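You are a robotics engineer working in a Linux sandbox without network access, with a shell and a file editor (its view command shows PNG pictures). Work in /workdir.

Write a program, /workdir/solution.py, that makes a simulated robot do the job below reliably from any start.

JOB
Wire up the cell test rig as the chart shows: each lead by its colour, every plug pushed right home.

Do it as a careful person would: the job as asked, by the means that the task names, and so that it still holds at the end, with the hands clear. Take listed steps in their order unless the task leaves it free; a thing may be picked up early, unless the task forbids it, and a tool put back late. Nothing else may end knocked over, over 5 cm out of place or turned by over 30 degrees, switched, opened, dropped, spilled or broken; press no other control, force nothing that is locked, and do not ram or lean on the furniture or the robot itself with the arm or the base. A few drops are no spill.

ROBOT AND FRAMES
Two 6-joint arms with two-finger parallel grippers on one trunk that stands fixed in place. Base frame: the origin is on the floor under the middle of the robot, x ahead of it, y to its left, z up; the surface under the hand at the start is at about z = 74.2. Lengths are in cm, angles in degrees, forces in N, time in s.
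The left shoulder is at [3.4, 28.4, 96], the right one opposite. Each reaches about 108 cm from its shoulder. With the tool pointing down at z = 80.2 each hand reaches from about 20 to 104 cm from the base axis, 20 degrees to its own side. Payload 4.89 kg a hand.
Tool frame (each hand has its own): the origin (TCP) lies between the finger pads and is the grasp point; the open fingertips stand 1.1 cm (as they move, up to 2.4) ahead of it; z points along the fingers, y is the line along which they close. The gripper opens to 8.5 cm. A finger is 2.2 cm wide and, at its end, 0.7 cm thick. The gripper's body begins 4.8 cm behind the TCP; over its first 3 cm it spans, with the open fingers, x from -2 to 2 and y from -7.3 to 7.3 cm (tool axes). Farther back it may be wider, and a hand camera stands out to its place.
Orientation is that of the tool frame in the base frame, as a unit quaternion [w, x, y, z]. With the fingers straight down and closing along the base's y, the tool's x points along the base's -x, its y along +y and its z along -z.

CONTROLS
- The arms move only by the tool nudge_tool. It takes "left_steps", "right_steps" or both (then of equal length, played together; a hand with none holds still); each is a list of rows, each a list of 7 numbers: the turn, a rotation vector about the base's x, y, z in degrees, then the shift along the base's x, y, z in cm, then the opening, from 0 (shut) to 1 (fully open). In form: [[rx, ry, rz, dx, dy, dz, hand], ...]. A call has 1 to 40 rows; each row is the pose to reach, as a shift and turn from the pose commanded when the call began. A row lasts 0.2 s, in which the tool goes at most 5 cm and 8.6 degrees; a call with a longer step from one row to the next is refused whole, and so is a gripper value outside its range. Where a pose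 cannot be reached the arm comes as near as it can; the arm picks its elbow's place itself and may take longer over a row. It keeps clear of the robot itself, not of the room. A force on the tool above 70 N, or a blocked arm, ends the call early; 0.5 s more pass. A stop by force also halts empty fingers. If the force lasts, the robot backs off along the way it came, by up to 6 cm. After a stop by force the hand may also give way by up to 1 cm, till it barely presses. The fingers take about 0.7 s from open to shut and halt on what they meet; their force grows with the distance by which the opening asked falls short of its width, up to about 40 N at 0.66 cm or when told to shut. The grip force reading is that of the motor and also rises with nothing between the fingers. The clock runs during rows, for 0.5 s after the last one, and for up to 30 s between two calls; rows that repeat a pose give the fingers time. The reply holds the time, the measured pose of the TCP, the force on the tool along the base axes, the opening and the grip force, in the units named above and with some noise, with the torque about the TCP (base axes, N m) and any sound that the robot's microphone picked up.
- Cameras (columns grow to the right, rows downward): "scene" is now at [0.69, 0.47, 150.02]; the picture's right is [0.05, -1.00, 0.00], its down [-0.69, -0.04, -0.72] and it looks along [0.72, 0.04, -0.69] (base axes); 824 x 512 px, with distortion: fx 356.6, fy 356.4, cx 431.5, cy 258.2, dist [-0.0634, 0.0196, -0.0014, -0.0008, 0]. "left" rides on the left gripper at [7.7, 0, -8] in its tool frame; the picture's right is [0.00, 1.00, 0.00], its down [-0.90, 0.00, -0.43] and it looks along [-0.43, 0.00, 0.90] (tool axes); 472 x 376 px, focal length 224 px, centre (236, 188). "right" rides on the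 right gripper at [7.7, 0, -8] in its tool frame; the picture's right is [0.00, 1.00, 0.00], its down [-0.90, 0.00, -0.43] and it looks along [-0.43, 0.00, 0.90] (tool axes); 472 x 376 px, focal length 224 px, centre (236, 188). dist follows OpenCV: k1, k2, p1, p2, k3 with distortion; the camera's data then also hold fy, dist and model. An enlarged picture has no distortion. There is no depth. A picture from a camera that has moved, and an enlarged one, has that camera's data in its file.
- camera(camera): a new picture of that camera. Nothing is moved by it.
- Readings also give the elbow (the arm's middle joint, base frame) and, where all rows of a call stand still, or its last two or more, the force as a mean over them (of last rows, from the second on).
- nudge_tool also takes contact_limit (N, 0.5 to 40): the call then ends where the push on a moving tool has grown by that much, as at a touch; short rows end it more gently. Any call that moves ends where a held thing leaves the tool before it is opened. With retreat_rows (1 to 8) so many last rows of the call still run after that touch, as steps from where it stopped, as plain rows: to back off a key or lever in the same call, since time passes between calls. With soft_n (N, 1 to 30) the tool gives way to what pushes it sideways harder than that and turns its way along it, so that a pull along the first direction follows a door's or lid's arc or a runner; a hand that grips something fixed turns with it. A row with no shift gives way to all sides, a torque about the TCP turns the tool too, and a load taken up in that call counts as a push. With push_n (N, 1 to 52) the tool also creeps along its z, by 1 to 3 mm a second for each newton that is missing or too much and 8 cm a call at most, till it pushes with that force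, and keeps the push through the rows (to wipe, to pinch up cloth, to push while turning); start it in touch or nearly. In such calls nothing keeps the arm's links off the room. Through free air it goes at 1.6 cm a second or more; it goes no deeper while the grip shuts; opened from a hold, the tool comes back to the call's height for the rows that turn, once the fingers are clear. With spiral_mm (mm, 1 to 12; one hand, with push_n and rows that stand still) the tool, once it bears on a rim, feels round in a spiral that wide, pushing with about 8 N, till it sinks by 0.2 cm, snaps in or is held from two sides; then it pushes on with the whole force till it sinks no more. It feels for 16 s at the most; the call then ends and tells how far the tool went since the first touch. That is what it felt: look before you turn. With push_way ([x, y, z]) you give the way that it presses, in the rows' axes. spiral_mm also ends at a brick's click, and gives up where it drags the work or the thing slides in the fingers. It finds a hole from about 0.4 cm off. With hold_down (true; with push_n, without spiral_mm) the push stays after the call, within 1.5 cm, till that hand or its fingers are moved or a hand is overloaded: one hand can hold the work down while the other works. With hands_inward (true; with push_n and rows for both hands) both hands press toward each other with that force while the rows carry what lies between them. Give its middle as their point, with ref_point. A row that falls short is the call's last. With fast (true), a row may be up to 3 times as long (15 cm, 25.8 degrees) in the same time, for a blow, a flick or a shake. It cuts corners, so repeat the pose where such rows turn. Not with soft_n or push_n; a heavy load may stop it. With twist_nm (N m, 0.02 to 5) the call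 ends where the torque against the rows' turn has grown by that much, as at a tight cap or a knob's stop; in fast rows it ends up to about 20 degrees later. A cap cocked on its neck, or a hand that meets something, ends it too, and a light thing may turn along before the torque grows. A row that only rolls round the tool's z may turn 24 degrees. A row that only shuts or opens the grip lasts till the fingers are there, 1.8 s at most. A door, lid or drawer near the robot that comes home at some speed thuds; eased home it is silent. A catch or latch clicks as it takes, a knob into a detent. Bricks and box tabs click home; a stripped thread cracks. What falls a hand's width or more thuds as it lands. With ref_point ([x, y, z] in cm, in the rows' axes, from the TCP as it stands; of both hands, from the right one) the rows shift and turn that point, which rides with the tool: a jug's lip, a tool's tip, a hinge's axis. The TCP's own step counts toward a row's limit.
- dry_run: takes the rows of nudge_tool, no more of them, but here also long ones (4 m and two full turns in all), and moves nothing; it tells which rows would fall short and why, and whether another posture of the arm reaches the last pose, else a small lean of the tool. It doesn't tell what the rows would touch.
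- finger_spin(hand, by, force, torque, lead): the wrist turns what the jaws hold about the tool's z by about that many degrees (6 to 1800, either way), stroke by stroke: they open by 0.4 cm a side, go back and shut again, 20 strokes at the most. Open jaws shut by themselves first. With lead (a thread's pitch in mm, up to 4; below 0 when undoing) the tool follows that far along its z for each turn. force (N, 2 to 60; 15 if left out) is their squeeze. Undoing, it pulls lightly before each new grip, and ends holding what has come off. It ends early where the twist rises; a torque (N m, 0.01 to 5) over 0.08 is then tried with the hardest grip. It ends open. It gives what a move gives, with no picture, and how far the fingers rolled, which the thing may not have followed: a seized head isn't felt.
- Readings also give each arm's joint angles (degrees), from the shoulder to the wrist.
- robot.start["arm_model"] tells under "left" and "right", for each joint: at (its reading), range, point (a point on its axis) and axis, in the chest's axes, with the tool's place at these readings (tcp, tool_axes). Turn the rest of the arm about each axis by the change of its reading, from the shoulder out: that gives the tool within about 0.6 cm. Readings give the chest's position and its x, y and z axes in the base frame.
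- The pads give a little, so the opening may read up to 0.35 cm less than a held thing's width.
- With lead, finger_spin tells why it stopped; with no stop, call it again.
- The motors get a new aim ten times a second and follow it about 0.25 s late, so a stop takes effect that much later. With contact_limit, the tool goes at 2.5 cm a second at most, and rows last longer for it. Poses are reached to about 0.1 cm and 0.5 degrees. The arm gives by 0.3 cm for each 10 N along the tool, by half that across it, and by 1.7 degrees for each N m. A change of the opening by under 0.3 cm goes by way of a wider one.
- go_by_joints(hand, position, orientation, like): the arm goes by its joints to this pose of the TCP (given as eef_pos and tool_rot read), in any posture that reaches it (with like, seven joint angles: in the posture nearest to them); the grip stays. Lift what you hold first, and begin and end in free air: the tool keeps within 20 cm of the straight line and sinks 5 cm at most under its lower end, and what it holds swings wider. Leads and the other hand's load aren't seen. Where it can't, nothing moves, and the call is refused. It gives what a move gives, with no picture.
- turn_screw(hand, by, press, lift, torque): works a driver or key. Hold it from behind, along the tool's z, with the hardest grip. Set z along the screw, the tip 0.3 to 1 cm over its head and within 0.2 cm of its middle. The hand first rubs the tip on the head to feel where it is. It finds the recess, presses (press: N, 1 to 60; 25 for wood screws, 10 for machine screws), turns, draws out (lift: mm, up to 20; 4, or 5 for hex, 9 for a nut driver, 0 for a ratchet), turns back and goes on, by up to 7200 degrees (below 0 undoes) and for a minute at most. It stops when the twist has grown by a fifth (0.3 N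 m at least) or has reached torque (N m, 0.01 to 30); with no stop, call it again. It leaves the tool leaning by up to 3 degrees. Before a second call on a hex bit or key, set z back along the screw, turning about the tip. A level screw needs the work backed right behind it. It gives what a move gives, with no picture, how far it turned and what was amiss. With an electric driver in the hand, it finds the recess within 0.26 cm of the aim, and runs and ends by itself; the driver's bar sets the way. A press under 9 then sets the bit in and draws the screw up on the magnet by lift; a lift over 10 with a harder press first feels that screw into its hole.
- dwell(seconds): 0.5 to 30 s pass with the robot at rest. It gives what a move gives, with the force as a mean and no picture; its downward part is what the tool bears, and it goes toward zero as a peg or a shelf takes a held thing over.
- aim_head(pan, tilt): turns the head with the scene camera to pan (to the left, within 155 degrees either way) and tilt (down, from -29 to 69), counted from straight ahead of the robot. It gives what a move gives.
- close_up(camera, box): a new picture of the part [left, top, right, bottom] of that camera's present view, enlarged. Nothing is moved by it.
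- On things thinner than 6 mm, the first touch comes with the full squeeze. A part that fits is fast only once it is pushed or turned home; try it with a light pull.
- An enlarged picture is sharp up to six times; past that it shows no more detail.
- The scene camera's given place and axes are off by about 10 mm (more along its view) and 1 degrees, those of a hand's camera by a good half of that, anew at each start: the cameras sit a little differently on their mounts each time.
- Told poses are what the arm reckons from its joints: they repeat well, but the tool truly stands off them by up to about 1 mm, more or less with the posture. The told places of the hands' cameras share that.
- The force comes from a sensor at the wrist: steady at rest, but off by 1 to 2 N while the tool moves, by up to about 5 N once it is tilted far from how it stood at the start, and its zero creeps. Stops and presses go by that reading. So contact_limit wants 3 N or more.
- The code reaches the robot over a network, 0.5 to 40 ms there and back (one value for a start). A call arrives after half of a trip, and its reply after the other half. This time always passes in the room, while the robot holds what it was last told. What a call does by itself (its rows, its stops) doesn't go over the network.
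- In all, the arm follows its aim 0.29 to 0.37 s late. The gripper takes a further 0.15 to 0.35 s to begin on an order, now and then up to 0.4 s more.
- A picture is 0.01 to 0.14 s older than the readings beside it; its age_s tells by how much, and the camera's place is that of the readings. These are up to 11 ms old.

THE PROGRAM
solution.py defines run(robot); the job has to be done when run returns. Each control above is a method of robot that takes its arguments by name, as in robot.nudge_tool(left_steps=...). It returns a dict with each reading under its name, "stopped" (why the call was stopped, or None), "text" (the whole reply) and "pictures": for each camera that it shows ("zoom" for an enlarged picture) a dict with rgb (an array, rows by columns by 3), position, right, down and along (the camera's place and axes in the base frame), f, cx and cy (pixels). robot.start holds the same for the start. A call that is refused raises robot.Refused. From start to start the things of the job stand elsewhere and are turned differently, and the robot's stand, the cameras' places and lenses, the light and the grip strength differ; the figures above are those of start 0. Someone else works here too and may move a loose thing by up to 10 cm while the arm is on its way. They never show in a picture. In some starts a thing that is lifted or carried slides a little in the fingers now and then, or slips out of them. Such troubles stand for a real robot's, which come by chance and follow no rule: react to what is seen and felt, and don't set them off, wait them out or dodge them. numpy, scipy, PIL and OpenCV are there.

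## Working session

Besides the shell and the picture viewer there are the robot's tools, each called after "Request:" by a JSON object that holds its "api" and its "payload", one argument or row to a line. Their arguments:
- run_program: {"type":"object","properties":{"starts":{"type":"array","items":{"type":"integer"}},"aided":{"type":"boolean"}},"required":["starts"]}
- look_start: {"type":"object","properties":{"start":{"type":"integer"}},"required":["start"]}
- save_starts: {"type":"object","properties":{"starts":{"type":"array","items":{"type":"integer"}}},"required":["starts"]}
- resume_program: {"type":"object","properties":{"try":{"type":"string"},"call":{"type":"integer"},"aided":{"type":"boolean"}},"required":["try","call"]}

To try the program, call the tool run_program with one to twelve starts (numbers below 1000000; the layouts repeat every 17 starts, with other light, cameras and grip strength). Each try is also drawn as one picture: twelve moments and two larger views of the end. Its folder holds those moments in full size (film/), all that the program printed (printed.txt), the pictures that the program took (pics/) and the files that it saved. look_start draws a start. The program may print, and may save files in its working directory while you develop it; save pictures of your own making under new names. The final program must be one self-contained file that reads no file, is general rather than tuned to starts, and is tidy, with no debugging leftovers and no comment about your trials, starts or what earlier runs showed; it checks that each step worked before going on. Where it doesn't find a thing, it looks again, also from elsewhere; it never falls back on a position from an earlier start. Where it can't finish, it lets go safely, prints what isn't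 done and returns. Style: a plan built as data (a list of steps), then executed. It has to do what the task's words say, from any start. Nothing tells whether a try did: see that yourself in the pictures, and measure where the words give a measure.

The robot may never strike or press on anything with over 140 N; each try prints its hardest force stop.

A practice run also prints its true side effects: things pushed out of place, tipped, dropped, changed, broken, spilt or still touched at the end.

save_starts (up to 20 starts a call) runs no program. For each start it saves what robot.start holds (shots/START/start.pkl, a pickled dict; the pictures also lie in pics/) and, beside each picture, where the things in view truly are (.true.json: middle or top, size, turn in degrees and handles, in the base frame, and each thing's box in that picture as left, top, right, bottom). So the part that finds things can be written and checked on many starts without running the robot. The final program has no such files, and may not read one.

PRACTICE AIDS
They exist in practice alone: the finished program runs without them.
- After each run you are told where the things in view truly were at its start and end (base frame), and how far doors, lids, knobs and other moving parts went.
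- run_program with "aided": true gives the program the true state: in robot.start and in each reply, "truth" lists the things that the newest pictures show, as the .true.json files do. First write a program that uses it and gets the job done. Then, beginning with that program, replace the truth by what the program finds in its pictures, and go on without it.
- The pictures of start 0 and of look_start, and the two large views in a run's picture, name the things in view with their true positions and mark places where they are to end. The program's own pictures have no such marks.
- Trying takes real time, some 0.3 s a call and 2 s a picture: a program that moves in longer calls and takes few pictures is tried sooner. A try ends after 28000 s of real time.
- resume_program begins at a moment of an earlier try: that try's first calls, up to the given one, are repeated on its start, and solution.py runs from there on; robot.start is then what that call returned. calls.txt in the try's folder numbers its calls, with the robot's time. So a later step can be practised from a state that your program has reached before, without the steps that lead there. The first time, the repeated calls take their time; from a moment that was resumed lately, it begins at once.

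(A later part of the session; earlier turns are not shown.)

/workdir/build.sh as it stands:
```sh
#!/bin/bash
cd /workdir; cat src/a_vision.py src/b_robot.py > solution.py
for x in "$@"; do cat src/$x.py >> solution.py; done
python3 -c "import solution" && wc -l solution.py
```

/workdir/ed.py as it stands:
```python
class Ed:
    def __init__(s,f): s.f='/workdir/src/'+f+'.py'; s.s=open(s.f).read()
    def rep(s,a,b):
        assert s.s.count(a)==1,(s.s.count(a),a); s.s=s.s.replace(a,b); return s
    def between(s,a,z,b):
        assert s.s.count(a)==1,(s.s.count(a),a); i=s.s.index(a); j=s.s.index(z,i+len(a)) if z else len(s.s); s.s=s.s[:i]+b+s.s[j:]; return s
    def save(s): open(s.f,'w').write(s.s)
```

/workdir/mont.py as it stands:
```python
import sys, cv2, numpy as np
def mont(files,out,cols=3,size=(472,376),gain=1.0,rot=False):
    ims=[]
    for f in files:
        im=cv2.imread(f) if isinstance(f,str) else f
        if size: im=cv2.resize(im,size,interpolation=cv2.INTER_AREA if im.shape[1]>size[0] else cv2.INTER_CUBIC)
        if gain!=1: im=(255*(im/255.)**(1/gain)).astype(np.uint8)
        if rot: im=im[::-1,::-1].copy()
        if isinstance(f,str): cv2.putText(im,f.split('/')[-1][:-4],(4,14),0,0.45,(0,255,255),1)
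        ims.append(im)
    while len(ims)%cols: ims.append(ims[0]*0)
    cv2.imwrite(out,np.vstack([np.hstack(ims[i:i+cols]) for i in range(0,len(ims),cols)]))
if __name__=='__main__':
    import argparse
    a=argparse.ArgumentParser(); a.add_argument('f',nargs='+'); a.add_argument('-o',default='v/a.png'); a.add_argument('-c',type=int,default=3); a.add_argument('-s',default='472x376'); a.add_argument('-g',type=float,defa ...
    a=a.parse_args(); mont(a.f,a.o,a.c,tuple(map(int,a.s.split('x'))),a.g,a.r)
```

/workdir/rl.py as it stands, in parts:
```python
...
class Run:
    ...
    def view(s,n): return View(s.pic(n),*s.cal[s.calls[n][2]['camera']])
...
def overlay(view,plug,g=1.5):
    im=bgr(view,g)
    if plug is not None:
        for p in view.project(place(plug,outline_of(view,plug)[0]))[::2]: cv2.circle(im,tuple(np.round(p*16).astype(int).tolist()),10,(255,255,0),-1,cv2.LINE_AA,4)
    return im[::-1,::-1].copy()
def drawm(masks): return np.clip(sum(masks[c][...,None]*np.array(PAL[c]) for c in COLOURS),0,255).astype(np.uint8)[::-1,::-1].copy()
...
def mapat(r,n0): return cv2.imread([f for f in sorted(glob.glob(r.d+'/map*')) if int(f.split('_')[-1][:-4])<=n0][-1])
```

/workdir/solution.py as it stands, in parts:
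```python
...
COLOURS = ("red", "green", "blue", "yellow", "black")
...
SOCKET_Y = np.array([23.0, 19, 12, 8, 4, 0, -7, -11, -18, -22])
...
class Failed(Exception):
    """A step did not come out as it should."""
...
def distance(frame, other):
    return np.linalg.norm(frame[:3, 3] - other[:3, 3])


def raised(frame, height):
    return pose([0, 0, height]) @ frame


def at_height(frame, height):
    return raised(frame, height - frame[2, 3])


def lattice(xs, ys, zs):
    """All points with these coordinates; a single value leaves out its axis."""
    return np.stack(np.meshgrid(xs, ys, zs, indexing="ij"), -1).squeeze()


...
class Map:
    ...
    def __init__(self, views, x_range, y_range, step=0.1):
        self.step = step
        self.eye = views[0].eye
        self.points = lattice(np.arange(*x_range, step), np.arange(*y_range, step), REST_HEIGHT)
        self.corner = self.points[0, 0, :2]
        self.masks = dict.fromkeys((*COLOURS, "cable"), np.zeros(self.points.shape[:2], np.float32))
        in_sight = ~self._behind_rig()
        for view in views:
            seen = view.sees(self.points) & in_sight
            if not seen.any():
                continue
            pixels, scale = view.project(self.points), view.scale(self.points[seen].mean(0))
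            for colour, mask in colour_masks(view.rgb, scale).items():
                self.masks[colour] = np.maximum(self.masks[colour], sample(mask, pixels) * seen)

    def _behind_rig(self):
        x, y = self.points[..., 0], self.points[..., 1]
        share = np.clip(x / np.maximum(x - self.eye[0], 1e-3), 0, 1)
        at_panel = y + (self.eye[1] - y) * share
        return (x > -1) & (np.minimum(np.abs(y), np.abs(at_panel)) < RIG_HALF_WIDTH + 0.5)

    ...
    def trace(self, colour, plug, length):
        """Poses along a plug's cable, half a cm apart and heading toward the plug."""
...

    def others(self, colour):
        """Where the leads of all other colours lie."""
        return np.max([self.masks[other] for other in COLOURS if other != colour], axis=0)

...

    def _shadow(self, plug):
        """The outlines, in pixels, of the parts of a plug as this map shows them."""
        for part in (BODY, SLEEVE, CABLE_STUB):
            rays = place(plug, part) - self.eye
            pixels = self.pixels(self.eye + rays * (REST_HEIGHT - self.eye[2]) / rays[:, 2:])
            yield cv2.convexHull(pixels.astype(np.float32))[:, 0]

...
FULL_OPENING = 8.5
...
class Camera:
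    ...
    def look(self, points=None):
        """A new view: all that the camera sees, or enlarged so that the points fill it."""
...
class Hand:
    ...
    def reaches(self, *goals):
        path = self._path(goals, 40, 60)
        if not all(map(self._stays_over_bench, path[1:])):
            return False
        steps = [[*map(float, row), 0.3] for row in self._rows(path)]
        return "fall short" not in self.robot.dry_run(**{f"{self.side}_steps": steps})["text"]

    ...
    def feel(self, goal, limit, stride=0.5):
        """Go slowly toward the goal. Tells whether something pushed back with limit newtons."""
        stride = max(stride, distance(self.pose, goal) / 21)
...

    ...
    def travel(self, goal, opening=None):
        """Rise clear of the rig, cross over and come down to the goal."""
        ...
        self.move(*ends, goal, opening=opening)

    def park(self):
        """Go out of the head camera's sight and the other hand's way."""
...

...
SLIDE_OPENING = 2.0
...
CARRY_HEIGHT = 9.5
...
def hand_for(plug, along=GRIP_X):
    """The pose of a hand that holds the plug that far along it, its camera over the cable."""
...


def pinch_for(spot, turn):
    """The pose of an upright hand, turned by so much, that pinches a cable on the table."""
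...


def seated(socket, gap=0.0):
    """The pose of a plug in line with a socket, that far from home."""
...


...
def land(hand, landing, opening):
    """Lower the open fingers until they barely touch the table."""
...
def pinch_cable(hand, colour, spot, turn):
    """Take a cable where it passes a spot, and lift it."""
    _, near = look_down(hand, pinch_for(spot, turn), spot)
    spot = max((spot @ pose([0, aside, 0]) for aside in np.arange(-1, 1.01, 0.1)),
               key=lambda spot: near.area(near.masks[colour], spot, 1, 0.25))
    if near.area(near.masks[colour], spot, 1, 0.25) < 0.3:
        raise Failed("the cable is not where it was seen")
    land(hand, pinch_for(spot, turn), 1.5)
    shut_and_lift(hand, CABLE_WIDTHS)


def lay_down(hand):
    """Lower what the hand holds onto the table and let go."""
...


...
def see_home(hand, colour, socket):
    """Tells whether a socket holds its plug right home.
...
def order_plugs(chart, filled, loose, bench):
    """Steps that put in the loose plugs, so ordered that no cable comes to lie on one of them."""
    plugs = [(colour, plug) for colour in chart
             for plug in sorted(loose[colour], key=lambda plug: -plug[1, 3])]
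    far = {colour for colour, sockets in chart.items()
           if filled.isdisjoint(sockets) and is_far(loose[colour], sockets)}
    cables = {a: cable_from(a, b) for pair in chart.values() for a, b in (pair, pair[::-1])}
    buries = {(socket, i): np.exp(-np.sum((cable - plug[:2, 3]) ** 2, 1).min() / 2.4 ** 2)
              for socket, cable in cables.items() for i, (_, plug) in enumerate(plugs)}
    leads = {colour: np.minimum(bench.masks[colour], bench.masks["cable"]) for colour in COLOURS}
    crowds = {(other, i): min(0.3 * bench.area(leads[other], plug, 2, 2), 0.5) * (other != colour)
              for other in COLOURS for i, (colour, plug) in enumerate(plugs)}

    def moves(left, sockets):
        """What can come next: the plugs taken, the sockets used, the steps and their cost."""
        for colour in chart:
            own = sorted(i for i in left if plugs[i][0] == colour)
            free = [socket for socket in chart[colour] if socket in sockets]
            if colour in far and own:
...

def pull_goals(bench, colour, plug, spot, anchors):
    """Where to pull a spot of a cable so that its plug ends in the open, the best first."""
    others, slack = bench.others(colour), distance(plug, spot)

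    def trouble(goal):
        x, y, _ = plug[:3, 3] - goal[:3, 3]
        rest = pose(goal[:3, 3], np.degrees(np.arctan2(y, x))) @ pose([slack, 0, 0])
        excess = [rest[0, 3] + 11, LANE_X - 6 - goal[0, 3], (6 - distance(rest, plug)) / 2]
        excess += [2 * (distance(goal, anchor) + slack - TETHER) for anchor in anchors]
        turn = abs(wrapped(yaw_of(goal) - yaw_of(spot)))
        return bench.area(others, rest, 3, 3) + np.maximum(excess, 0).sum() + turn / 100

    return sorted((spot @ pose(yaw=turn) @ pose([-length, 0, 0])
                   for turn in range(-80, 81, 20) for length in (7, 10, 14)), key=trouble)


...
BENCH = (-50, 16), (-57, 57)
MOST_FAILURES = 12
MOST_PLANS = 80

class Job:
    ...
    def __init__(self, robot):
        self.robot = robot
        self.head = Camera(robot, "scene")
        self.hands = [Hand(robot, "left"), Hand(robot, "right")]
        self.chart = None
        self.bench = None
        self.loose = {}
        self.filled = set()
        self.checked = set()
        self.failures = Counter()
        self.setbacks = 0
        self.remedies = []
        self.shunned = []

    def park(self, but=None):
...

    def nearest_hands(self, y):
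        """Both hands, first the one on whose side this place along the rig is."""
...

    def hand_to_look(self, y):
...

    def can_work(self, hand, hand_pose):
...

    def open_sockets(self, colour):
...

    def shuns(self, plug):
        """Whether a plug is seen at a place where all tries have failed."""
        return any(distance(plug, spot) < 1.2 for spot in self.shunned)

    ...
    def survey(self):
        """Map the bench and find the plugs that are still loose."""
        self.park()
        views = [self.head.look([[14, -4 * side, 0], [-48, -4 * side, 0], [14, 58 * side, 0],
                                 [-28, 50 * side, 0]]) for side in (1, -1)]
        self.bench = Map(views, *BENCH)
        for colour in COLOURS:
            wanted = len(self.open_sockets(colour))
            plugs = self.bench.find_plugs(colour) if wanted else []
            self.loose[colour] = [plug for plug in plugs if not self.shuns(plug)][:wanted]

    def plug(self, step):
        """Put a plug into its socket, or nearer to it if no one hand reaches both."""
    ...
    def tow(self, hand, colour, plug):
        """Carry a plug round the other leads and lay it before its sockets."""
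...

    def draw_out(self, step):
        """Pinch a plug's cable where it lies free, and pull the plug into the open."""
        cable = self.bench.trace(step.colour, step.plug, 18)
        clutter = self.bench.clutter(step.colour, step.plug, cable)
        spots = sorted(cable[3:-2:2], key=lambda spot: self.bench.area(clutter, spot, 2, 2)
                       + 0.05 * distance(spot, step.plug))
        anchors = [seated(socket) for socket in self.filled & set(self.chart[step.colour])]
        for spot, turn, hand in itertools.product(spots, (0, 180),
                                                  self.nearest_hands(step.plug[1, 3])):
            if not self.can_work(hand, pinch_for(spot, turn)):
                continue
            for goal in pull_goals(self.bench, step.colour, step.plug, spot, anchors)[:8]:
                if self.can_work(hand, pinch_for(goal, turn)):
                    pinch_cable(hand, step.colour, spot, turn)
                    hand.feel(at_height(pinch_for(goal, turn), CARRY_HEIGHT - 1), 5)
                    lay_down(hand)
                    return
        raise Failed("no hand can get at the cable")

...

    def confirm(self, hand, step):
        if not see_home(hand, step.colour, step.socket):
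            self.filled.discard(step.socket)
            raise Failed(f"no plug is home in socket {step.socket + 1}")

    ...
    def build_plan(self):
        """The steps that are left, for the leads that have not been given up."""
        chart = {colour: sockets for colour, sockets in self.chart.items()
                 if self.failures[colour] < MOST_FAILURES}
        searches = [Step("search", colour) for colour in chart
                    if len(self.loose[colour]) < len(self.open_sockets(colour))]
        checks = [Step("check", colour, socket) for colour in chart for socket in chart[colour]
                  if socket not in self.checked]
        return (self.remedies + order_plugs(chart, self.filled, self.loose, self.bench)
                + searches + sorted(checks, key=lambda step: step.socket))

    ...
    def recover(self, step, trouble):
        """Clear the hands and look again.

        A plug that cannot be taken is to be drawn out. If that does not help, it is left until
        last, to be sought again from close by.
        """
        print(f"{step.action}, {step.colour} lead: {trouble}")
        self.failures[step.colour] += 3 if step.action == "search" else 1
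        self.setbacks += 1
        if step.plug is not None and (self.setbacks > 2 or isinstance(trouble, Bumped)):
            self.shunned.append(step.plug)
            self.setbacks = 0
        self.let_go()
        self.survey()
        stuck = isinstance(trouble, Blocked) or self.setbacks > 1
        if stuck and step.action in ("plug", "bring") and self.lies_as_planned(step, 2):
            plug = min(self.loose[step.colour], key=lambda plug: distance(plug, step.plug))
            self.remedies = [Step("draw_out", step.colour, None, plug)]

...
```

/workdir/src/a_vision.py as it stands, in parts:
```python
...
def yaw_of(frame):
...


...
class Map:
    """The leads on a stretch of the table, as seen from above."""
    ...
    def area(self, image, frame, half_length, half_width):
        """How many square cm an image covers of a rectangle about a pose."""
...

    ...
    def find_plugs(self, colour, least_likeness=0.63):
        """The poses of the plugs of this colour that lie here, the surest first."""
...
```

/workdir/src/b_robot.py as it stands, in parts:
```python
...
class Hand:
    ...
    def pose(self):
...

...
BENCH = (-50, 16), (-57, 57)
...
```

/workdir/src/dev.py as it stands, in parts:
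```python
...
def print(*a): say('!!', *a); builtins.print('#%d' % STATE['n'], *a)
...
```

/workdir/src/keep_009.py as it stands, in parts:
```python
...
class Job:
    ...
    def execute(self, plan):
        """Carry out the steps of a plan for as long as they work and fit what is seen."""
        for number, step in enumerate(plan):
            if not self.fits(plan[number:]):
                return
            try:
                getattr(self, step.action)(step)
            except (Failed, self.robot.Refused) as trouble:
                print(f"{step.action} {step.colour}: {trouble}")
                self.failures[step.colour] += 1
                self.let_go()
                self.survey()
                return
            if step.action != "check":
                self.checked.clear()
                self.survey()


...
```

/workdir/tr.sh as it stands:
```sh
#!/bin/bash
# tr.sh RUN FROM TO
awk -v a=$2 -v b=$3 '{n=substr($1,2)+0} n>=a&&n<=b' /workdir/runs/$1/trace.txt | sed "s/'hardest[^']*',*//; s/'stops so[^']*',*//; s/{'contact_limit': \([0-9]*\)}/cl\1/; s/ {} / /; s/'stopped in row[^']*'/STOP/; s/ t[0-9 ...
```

```bash
cd /workdir && cat rl.py | head -80
```

```text
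import sys,glob,json,pickle,numpy as np,cv2,os
exec(open('/workdir/src/a_vision.py').read()+open('/workdir/src/b_robot.py').read())
from mont import mont
np.set_printoptions(precision=2,suppress=True,linewidth=190)
PAL={'red':(0,0,255),'green':(0,200,0),'blue':(255,80,0),'yellow':(0,220,220),'black':(255,255,255)}
class Run:
    def __init__(s,d):
        s.d=glob.glob('/workdir/runs/'+d)[0] if not d.startswith('/') else d
        s.log=pickle.load(open(s.d+'/log.pkl','rb'))
        s.cal={l[2]:l[3] for l in s.log if l[1]=='cal'}
        s.calls={l[0]:l for l in s.log if l[1] in('nudge_tool','camera','close_up','dry_run','aim_head','dwell')}
    def pic(s,n):
        f=sorted(glob.glob(s.d+'/pics/*.png'),key=lambda f:int(os.path.basename(f).split('_')[0]))[3:][[k for k,l in s.calls.items() if l[1] in('camera','close_up')].index(n)]
        p={k:(np.array(v) if isinstance(v,list) else v) for k,v in json.load(open(f[:-4]+'.json')).items()}
        p['rgb']=cv2.imread(f)[...,::-1].copy(); p['call']=n; return p
    def view(s,n): return View(s.pic(n),*s.cal[s.calls[n][2]['camera']])
    def truth(s,n,colour):
        rig=s.cal[s.calls[n][2]['camera']][1]
        return [(within(pose([round(rig[0,3]),round(rig[1,3]),74.2]),t['centre']),t.get('yaw'),t.get('tilt')) for t in s.calls[n][3].get('truth',[]) if t['name']==colour+' plug']
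def bgr(v,g=1.5): return (255*(v.rgb[...,::-1]/255.)**(1/g)).astype(np.uint8).copy()
def overlay(view,plug,g=1.5):
    im=bgr(view,g)
    if plug is not None:
        for p in view.project(place(plug,outline_of(view,plug)[0]))[::2]: cv2.circle(im,tuple(np.round(p*16).astype(int).tolist()),10,(255,255,0),-1,cv2.LINE_AA,4)
    return im[::-1,::-1].copy()
def drawm(masks): return np.clip(sum(masks[c][...,None]*np.array(PAL[c]) for c in COLOURS),0,255).astype(np.uint8)[::-1,::-1].copy()
def bestfit(r,n): return max([m for m in r.log if m[1]=='fit' and m[0]==n],key=lambda m:m[3][1])[3][0]
def mapat(r,n0): return cv2.imread([f for f in sorted(glob.glob(r.d+'/map*')) if int(f.split('_')[-1][:-4])<=n0][-1])
```

```bash
cd /workdir && export OMP_NUM_THREADS=1 && cat mont.py && python3 - <<'EOF'
from rl import *
r=Run('014_start38')
ims=[]
for n in (50,78,105,151,181,201,217,247,399):
    im=mapat(r,n)[100:480,330:930].copy(); cv2.putText(im,str(n),(5,25),0,0.8,(255,255,255),2); ims.append(im)
cv2.imwrite('/tmp/a.png',np.vstack([np.hstack(ims[i:i+3]) for i in (0,3,6)]))
EOF
```

```text
import sys, cv2, numpy as np
def mont(files,out,cols=3,size=(472,376),gain=1.0,rot=False):
    ims=[]
    for f in files:
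        im=cv2.imread(f) if isinstance(f,str) else f
        if size: im=cv2.resize(im,size,interpolation=cv2.INTER_AREA if im.shape[1]>size[0] else cv2.INTER_CUBIC)
        if gain!=1: im=(255*(im/255.)**(1/gain)).astype(np.uint8)
        if rot: im=im[::-1,::-1].copy()
        if isinstance(f,str): cv2.putText(im,f.split('/')[-1][:-4],(4,14),0,0.45,(0,255,255),1)
        ims.append(im)
    while len(ims)%cols: ims.append(ims[0]*0)
    cv2.imwrite(out,np.vstack([np.hstack(ims[i:i+cols]) for i in range(0,len(ims),cols)]))
if __name__=='__main__':
    import argparse
    a=argparse.ArgumentParser(); a.add_argument('f',nargs='+'); a.add_argument('-o',default='v/a.png'); a.add_argument('-c',type=int,default=3); a.add_argument('-s',default='472x376'); a.add_argument('-g',type=float,default=1); a.add_argument('-r',action='store_true')
    a=a.parse_args(); mont(a.f,a.o,a.c,tuple(map(int,a.s.split('x'))),a.g,a.r)
```

View /tmp/a.png

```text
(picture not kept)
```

```bash
cd /workdir && export OMP_NUM_THREADS=1 && ./tr.sh 014_start38 183 217 200 && python3 - <<'EOF'
from rl import *
r=Run('014_start38')
for n,l in r.calls.items():
    if 183<n<217 or 399<n<418:
        if l[1] in('camera','close_up'): print(n,l[1],l[2])
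ims=[]
for n,l in r.calls.items():
    if (183<n<215 or 401<n<418) and l[1] in('camera','close_up') and l[2]['camera']!='scene':
        im=overlay(r.view(n),None); cv2.putText(im,str(n),(5,25),0,0.8,(255,255,255),2); ims.append(im)
mont(ims[:2]+ims[-1:],'/tmp/a.png',3,(600,480))
EOF
```

```text
#183 survey red[-3,-18,15, -3,-10,33] blu[-9,-37,12, -11,-30,12] yel[3,39,12, 5,31,12]
#183 PLAN d:red p:red5 p:red6 b:yel p:yel7 p:yel8 b:blu p:blu0 p:blu3
#183 STEP draw_out red None [-2.80 -10.30 0.60 y33.0 p0.0]
#190 r cl6 [82.77, -10.39, 76.71] F [-0.4, -0.4, 2.7] w 1.51 
#193 r [82.77, -10.38, 76.71] F [0.7, -0.1, -0.2] w 0.24 
#194 r cl9 [82.73, -10.36, 83.97] F [0.4, 0.1, -1.1] w 0.24 
#195 r cl5 [74.4, -21.68, 82.87] F [0.6, 0.4, -0.2] w 0.24 
#196 r cl5 [74.46, -21.68, 77.03] F [0.6, 0.1, 0.2] w 0.24 
#197 r [74.47, -21.68, 77.03] F [0.6, -0.2, 0.1] w 2.52 
#198 r cl6 [74.39, -21.67, 84.89] F [0.3, 0.5, -0.4] w 2.52 
#199 r [36.01, -34.01, 116.97] F [0.5, -0.1, -0.2] w 2.52 ['heard: thud']
#201 survey red[-3,-18,12, -10,-22,12] blu[-9,-37,12, -11,-30,12] yel[4,31,9, 3,39,12]
#201 PLAN p:red5 p:red6 b:yel p:yel7 p:yel8 b:blu p:blu0 p:blu3
#201 STEP plug red 5 [-3.20 -18.50 0.60 y12.0 p0.0]
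#201 !! plug, red lead: no hand can get at the plug
#203 survey red[-3,-18,12, -10,-22,12] blu[-9,-37,12, -11,-30,12] yel[3,39,12, 4,31,12]
#203 PLAN d:red p:red5 p:red6 b:yel p:yel7 p:yel8 b:blu p:blu0 p:blu3
#203 STEP draw_out red None [-3.20 -18.50 0.60 y12.0 p0.0]
#210 r cl6 [72.99, -17.1, 77.02] F [0.1, 0.1, 2.0] w 1.51 [STOP]
#212 r [72.99, -17.09, 77.11] F [0.3, -0.2, 1.0] w 0.0 
#212 !! draw_out, red lead: the fingers are 0.0 cm apart, so they do not hold it properly
#213 r [73.0, -17.1, 77.01] F [0.3, 0.3, 0.6] w 2.48 
#214 r cl6 [73.03, -17.13, 84.93] F [0.1, 0.0, -0.5] w 2.48 
#217 survey red[-10,-22,3] blu[-9,-37,12, -11,-30,12] yel[3,39,12, 4,31,12]
#217 PLAN p:red6 b:yel p:yel7 p:yel8 b:blu p:blu0 p:blu3 s:red
#217 STEP plug red 6 [-10.10 -22.50 0.60 y3.0 p0.0]
187 close_up {'camera': 'right', 'box': [187, 105, 281, 205]}
200 close_up {'camera': 'scene', 'box': [248, 205, 440, 360]}
201 close_up {'camera': 'scene', 'box': [407, 205, 603, 360]}
202 close_up {'camera': 'scene', 'box': [248, 205, 440, 360]}
203 close_up {'camera': 'scene', 'box': [407, 205, 603, 360]}
207 close_up {'camera': 'right', 'box': [187, 103, 281, 204]}
216 close_up {'camera': 'scene', 'box': [248, 205, 440, 360]}
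401 close_up {'camera': 'left', 'box': [198, 106, 263, 187]}
404 camera {'camera': 'left'}
407 camera {'camera': 'left'}
410 camera {'camera': 'left'}
413 camera {'camera': 'left'}
416 camera {'camera': 'left'}
```

View /tmp/a.png

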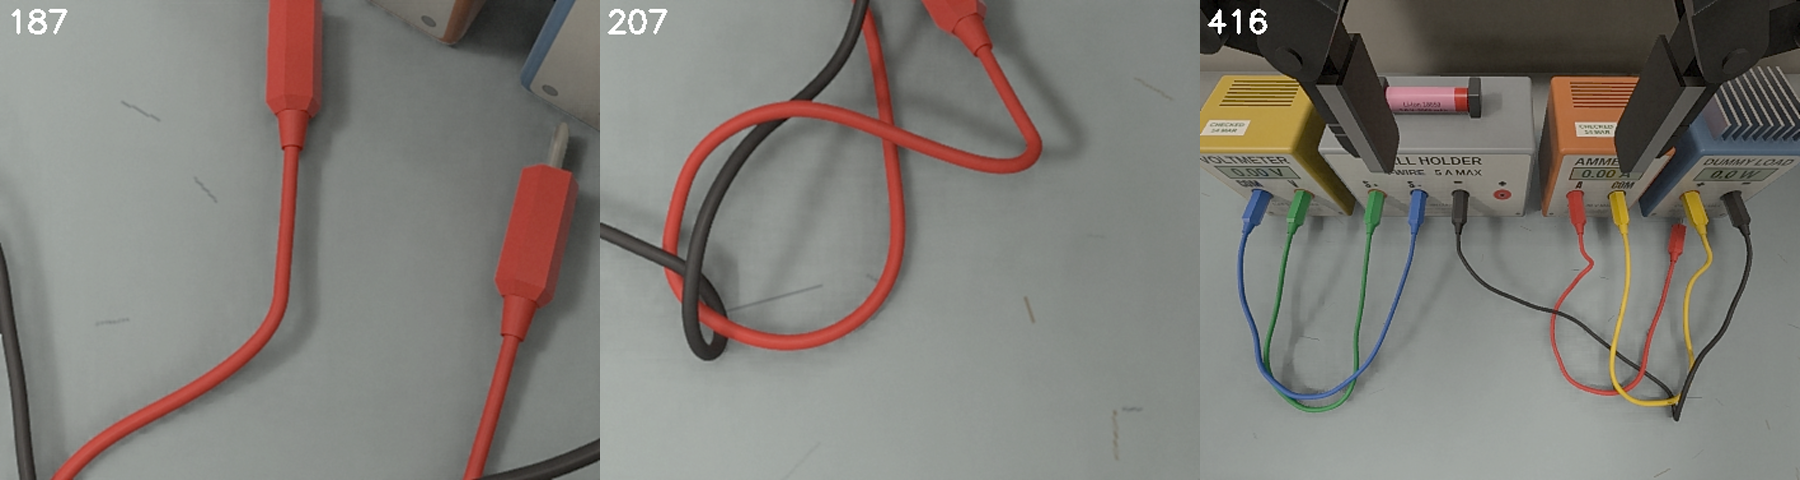

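```bash
cd /workdir && export OMP_NUM_THREADS=1 && grep -h PLAN runs/014_start37/trace.txt | cut -c1-150; ./tr.sh 014_start37 298 345 170 | head -40; python3 - <<'EOF'
from rl import *
r=Run('014_start38')
S=[l for l in r.log if l[1]=='survey']
for l in S[1:3]+S[17:18]:
    m=Map([r.view(n) for n in l[2]],*BENCH)
    for c,P in (('black',S[0][3]['loose'] and pose([-14.3,9.3,.6],21)),('red',pose([-2.9,-18.4,.6],-20))):
        print(l[0],c,[(p[:2,3],round(yaw_of(p))) for p in m.find_plugs(c,0.45)], 'own %.2f all %.2f'%(m.area(m.masks[c],P,1.5,.6)/3.6, m.area(np.maximum(m.masks[c],m.masks['cable']),P,1.5,.6)/3.6))
r=Run('014_start37'); ims=[]
for f in sorted(glob.glob(r.d+'/map*'))[:14]:
    n=int(f.split('_')[-1][:-4]); im=cv2.imread(f)[100:560,230:930].copy(); cv2.putText(im,str(n),(5,25),0,0.8,(255,255,255),2); ims.append(im)
mont(ims[:1]+ims[5:13],'/tmp/a.png',3,(560,368))
EOF
```

```text
#50 t50 PLAN p:red5 p:red6 p:bla9 p:bla4 b:yel p:yel7 p:yel8 p:gre1 p:gre2 b:blu p:blu0 p:blu3
#78 t97 PLAN p:red6 p:bla9 p:bla4 b:yel p:yel7 p:yel8 p:gre1 p:gre2 b:blu p:blu0 p:blu3
#139 t197 PLAN p:bla4 b:yel p:yel7 p:yel8 p:gre1 p:gre2 b:blu p:blu0 p:blu3
#168 t243 PLAN b:yel p:yel7 p:yel8 p:gre1 p:gre2 b:blu p:blu0 p:blu3
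#188 t295 PLAN p:yel8 p:yel7 p:gre1 p:gre2 b:blu p:blu0 p:blu3
#207 t325 PLAN p:yel8 p:yel7 p:gre1 p:gre2 b:blu p:blu0 p:blu3
#236 t369 PLAN p:yel7 p:gre1 p:gre2 b:blu p:blu0 p:blu3
#297 t470 PLAN p:gre2 b:blu p:blu0 p:blu3
#322 t518 PLAN p:gre2 b:blu p:blu0 p:blu3
#371 t628 PLAN p:blu0 p:blu3
#400 t675 PLAN p:blu3
#449 t750 PLAN 
#304 table fit [-13.76 -1.99 0.80 y-56.4 p-3.8] 0.77 err [-0.06  0.12  0.24]
#304 table fit [-13.76 -1.99 0.79 y-56.4 p-3.6] 0.77 err [-0.06  0.11  0.23]
#304 table fit [-13.68 -1.89 0.81 y-62.1 p-1.9] 0.3 err [0.01 0.2  0.26]
#304 table fit [-13.82 -2.04 0.76 y-51.6 p-1.3] 0.43 err [-0.11  0.07  0.21]
#304 table fit [-13.75 -2.00 0.77 y-56.4 p-3.6] 0.79 err [-0.05  0.11  0.22]
#304 table fit [-13.77 -1.98 0.82 y-56.4 p-4.4] 0.78 err [-0.06  0.12  0.26]
#304 table fit [-13.79 -1.95 0.91 y-56.4 p-6.6] 0.77 err [-0.09  0.15  0.35]
#304 table fit [-13.74 -2.02 0.71 y-56.4 p-1.3] 0.76 err [-0.04  0.09  0.16]
#304 landing [0.7 2.  0. ]
#307 l cl6 [75.36, -5.16, 76.85] F [-1.0, 1.5, 5.2] w 2.0 
#310 l cl15 [74.74, -4.2, 76.97] F [-0.5, 0.3, 0.5] w 2.0 
#311 l cl15 [74.75, -4.2, 76.9] F [-0.3, 0.5, 0.6] w 2.0 
#312 l [74.75, -4.2, 76.92] F [-0.4, 0.3, 1.1] w 1.43 
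#313 l cl9 [74.76, -4.2, 83.85] F [-0.2, 0.2, -0.2] w 1.41 
#314 l cl9 [79.6, 6.76, 83.77] F [1.6, -4.0, -0.7] w 1.28 [STOP]
#315 !! plug, green lead: a cable has snagged
#316 l cl9 [71.4, -2.62, 83.92] F [4.6, -1.2, -1.2] w 1.28 [STOP]
#317 l cl5 [71.5, -2.68, 78.08] F [2.8, -1.2, 1.0] w 1.28 [STOP]
#318 l [71.43, -2.68, 78.03] F [4.1, -1.3, 1.2] w 2.49 
#319 l cl6 [71.5, -2.68, 84.84] F [4.4, -1.0, -1.5] w 2.49 
#322 survey gre[-16,-0,-69] blu[-14,-28,-6, -14,-20,-9]
#322 PLAN p:gre2 b:blu p:blu0 p:blu3
#322 STEP plug green 2 [-16.20 -0.10 0.60 y-69.0 p-0.0]
#329 table fit [-16.55 -0.02 1.00 y-73.9 p5.0] 0.61 err [0.01 0.06 0.17]
#329 table fit [-16.55 -0.02 1.01 y-73.8 p4.6] 0.62 err [0.01 0.07 0.18]
#329 table fit [-16.57 0.05 1.13 y-73.8 p1.7] 0.62 err [-0.01  0.13  0.29]
#329 table fit [-17.04 -0.05 1.12 y-75.3 p5.4] 0.15 err [-0.48  0.03  0.28]
#329 table fit [-16.53 -0.07 0.97 y-73.9 p2.3] 0.57 err [0.03 0.01 0.13]
#329 table fit [-16.56 0.02 1.09 y-73.9 p3.2] 0.62 err [-0.    0.1   0.25]
#329 table fit [-16.59 0.14 1.38 y-73.8 p-6.5] 0.55 err [-0.03  0.22  0.51]
#329 table fit [-16.52 -0.11 0.83 y-74.2 p15.5] 0.61 err [ 0.04 -0.02  0.03]
#329 landing [-4.2  1.3  0. ]
#332 l cl6 [71.15, 1.71, 76.89] F [-0.2, 0.5, 1.7] w 1.28 [STOP]
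#334 l cl15 [72.15, -1.9, 77.29] F [-0.4, 1.0, 0.2] w 1.96 
#335 l cl15 [72.14, -1.99, 77.19] F [0.1, 0.5, 0.3] w 1.96 
#336 l [72.13, -1.98, 77.21] F [-0.1, 0.8, 0.6] w 1.32 
#337 l cl9 [72.12, -1.95, 83.82] F [0.2, 0.2, -0.1] w 1.32 
#338 l cl9 [83.63, 9.45, 80.74] F [-0.5, -0.3, 0.1] w 1.28 
#339 held [0.50 0.04 -2.05 y-0.4 p-11.8] -> [0.40 -0.02 -2.07 y-0.6 p-11.2] [0.96] err [-0.09  0.1   0.26]
#341 l cl7 [86.08, 9.02, 80.82] F [0.9, -0.8, -0.5] w 1.28 [STOP]
78 black [(array([-7.4, -8.1]), 24), (array([-29.6,   0.7]), 99)] own 0.47 all 0.97
78 red [(array([ -6.8, -21.3]), -3), (array([ -6.5, -13.9]), -3), (array([-20.3, -13.1]), 30), (array([-23.5, -18.2]), -93)] own 0.00 all 0.00
105 black [(array([-28.5,   1. ]), 120)] own 0.47 all 0.97
105 red [(array([ -7.2, -21.3]), -42), (array([ -5. , -13.5]), -54), (array([-16. ,  -4.5]), 36), (array([-17.8, -11.1]), 135)] own 0.00 all 0.00
399 black [(array([ -3., -22.]), -18), (array([-2.8,  3.6]), 39), (array([-17.3, -13.6]), -147)] own 0.00 all 0.00
399 red [(array([ -3.1, -18.1]), -21), (array([-3.1, -6.9]), -18), (array([-14.3, -11.9]), 144), (array([-15.1,  -5.6]), -156)] own 0.51 all 0.91
```

View /tmp/a.png

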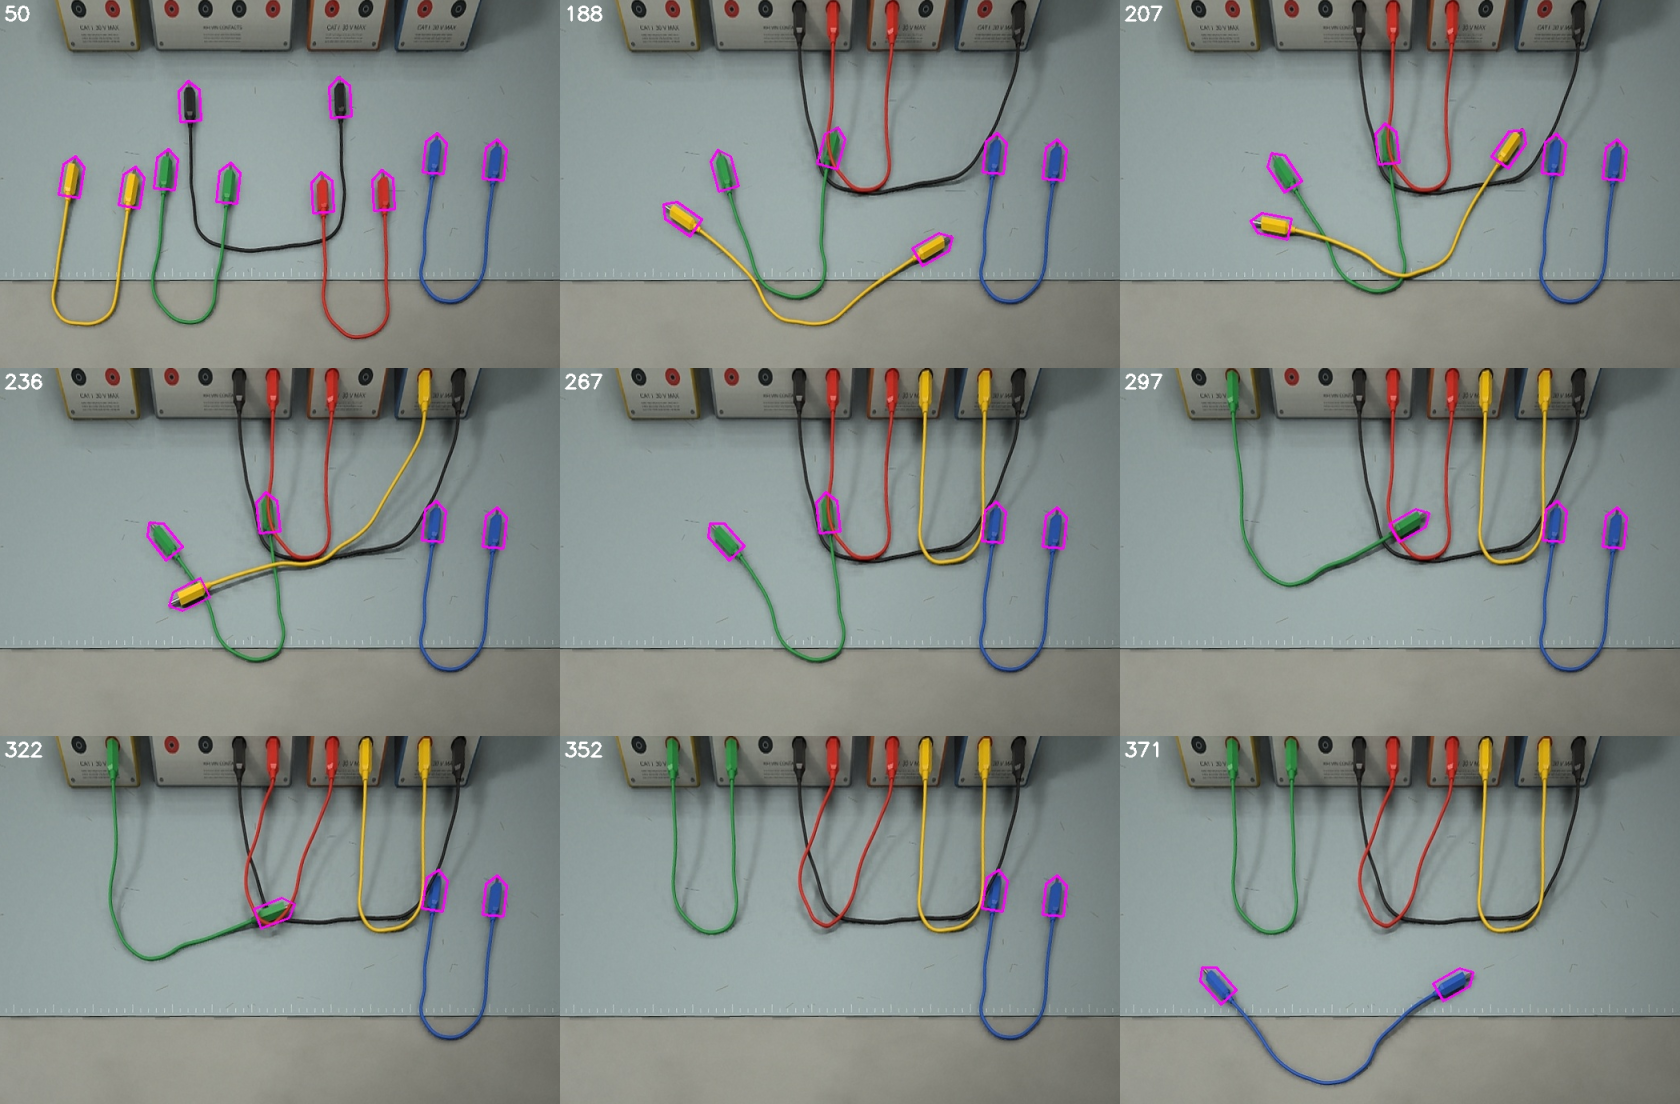

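```bash
cd /workdir && export OMP_NUM_THREADS=1 && cp solution.py src/keep_014.py && cat src/force2.py src/force1.py && cat > /tmp/e1.py <<'EOF'
from ed import Ed
a=Ed('a_vision')
a.rep('''        in_sight = ~self._behind_rig()
''','''        in_sight = np.pad(~self._behind_rig()[1:-1, 1:-1], 1)
''')
a.rep('''    def _shadow(self, plug):''','''    def may_hide(self, colour, plug):
        """Whether a plug could lie at this pose, partly covered by other leads."""
        own = self.masks[colour]
        return (self.area(own, plug, 1.5, 0.6) > 0.9
                and self.area(np.maximum(own, self.masks["cable"]), plug, 1.5, 0.6) > 2.9)

    def _shadow(self, plug):''')
a.rep('''    def others(self, colour):''','''    def lead(self, colour):
        """Where the lead of this colour lies, without shadows."""
        return np.minimum(self.masks[colour], self.masks["cable"])

    def others(self, colour):''')
a.rep('''def raised(frame, height):''','''def count_near(frame, others, radius):
    return sum(distance(frame, other) < radius for other in others)


def raised(frame, height):''')
a.save()
e=Ed('b_robot')
e.rep('land(hand, pinch_for(spot, turn), 1.5)','land(hand, pinch_for(spot, turn), SLIDE_OPENING)')
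e.rep('''    leads = {colour: np.minimum(bench.masks[colour], bench.masks["cable"]) for colour in COLOURS}
''','''    leads = {colour: bench.lead(colour) for colour in COLOURS}
''')
e.rep('''def pull_goals(bench, colour, plug, spot, anchors):''','''def pull_goals(bench, clutter, plug, spot, anchors):''')
e.rep('''    others, slack = bench.others(colour), distance(plug, spot)
''','''    slack = distance(plug, spot)
''')
e.rep('''return bench.area(others, rest, 3, 3) +''','''return bench.area(clutter, rest, 3, 3) +''')
e.rep('''MOST_FAILURES = 12
''','''MOST_SETBACKS = 6
MOST_FAILURES = 24
''')
e.rep('''        self.loose = {}
''','''        self.loose = dict.fromkeys(COLOURS, ())
''')
e.rep('''        self.setbacks = 0
        self.remedies = []
        self.shunned = []
''','''        self.searches = Counter()
        self.setbacks = 0
        self.remedies = []
        self.shunned = []
        self.pinched = []
''')
e.rep('''        return any(distance(plug, spot) < 1.2 for spot in self.shunned)''','''        return count_near(plug, self.shunned, 1.2) > 0''')
e.rep('''            plugs = self.bench.find_plugs(colour) if wanted else []
''','''            plugs = self.bench.find_plugs(colour) if wanted else []
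            plugs += [plug for plug in self.loose[colour]
                      if not count_near(plug, plugs, 3) and self.bench.may_hide(colour, plug)]
''')
e.between('''    def draw_out(self, step):''','''    def confirm(self, hand, step):''','''    def draw_out(self, step, near=None):
        """Pinch a plug's cable where it lies free, and pull the plug into the open."""
        near = near or self.bench
        cable = near.trace(step.colour, step.plug, 18)
        clutter = near.clutter(step.colour, step.plug, cable)
        spots = sorted(cable[3:-2:2], key=lambda spot: near.area(clutter, spot, 2, 2)
                       + 0.08 * distance(spot, step.plug) + 2 * count_near(spot, self.pinched, 2.5))
        anchors = [seated(socket) for socket in self.filled & set(self.chart[step.colour])]
        for spot, turn, hand in itertools.product(spots, (0, 180),
                                                  self.nearest_hands(step.plug[1, 3])):
            if not self.can_work(hand, pinch_for(spot, turn)):
                continue
            for goal in pull_goals(near, clutter, step.plug, spot, anchors)[:8]:
                if self.can_work(hand, pinch_for(goal, turn)):
                    self.pinched.append(spot)
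                    pinch_cable(hand, step.colour, spot, turn)
                    hand.feel(at_height(pinch_for(goal, turn), CARRY_HEIGHT - 1), 5)
                    lay_down(hand)
                    return
        raise Failed("no hand can get at the cable")

    def search(self, step):
        """Look with the hands' cameras for a plug that the head camera does not see."""
        self.searches[step.colour] += 1
        for socket in self.open_sockets(step.colour):
            if see_home(self.hand_to_look(SOCKET_Y[socket]), step.colour, socket):
                self.filled.add(socket)
                return
        lead = self.bench.lead(step.colour)
        aside = 4 * (self.searches[step.colour] % 3)
        lookouts = map(pose, lattice([-8, -28], np.arange(-40, 41, 12) + aside, 20).reshape(-1, 3))
        for lookout in sorted(lookouts, key=lambda lookout: -self.bench.area(lead, lookout, 8, 10)):
            x, y, _ = lookout[:3, 3]
            hand = self.hand_to_look(y)
            if not hand.reaches(lookout):
                continue
            hand.travel(lookout, opening=FULL_OPENING)
            near = Map([hand.camera.look()], (x - 20, x + 10), (y - 20, y + 20))
            for plug in near.find_plugs(step.colour):
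                if not count_near(plug, self.loose[step.colour], 2):
                    self.uncover(hand, step._replace(plug=plug), near)
                    return
        raise Failed("a plug is nowhere to be seen")

    def uncover(self, hand, step, near):
        """Get a hidden plug into the open, by its cable and by its body in turn."""
        if self.searches[step.colour] % 2 == 0 and self.can_work(hand, hand_for(step.plug)):
            self.tow(hand, step.colour, step.plug)
        else:
            self.park()
            self.draw_out(step, near)

''')
e.rep('''                 if self.failures[colour] < MOST_FAILURES}''','''                 if self.failures[colour] + 2 * self.searches[colour] < MOST_FAILURES}''')
e.rep('''        self.failures[step.colour] += 3 if step.action == "search" else 1
        self.setbacks += 1
        if step.plug is not None and (self.setbacks > 2 or isinstance(trouble, Bumped)):
''','''        self.failures[step.colour] += 1
        self.setbacks += MOST_SETBACKS if isinstance(trouble, Bumped) else 1
        if step.plug is not None and self.setbacks >= MOST_SETBACKS:
''')
e.save()
EOF
PYTHONPATH=. python3 /tmp/e1.py && ./build.sh && awk 'length>100{print FILENAME": "FNR": "length}' solution.py; python3 - <<'EOF'
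from rl import *
r=Run('014_start38')
v=r.view(416); m=Map([v],(-28,2),(-20-6,20))
for c in COLOURS: print(c,[(p[:2,3],round(yaw_of(p)),len(m.trace(c,p,18))) for p in m.find_plugs(c)])
m=Map([v],(-22,2),(-16,16)); print([(p[:2,3],round(yaw_of(p))) for p in m.find_plugs('red')])
m=Map([v],(-28,2),(-20,20)); print([(p[:2,3],round(yaw_of(p))) for p in m.find_plugs('red')])
cv2.imwrite('/tmp/a.png',drawm(m.masks))
EOF
```

```text
# forces a bad order, so that the black plugs get buried
order0 = order_plugs
def order_plugs(*a):
    return sorted(order0(*a), key=lambda s: s.colour == 'black')


# forces draw_out on several plugs and a search for one black plug
DONE = set(); take0 = Job.take
def take1(job, hand, colour, plug):
    key = (colour, len(job.open_sockets(colour)))
    if key not in DONE and key in {('red', 2), ('red', 1), ('green', 1), ('blue', 2), ('yellow', 1)}:
        DONE.add(key); raise Blocked('forced')
    return take0(job, hand, colour, plug)
Job.take = take1
def hide(r, job):
    if not job.shunned: job.shunned.append(job.loose['black'].pop())
wrap(Job, 'survey', hide)
1417 solution.py
red [(array([ -2.8, -18.3]), -24, 37)]
green []
blue []
yellow []
black []
[]
[(array([ -2.8, -18.3]), -24)]
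```

```bash
cd /workdir && export OMP_NUM_THREADS=1 && python3 - <<'EOF'
from ed import Ed
e=Ed('b_robot')
e.rep('''        self.setbacks += MOST_SETBACKS if isinstance(trouble, Bumped) else 1
        if step.plug is not None and self.setbacks >= MOST_SETBACKS:
''','''        self.setbacks += 1
        hopeless = self.setbacks >= MOST_SETBACKS or isinstance(trouble, Bumped)
        if hopeless and step.plug is not None:
''')
e.save()
EOF
cat > src/force4.py <<'EOF'


# forces a bad order: black first, red and green under all the others
order0 = order_plugs
def order_plugs(*a):
    return sorted(order0(*a), key=lambda s: {'black': 0, 'yellow': 1, 'blue': 2, 'red': 3, 'green': 4}[s.colour])
EOF
./build.sh dev force4
```

```text
1509 solution.py
```

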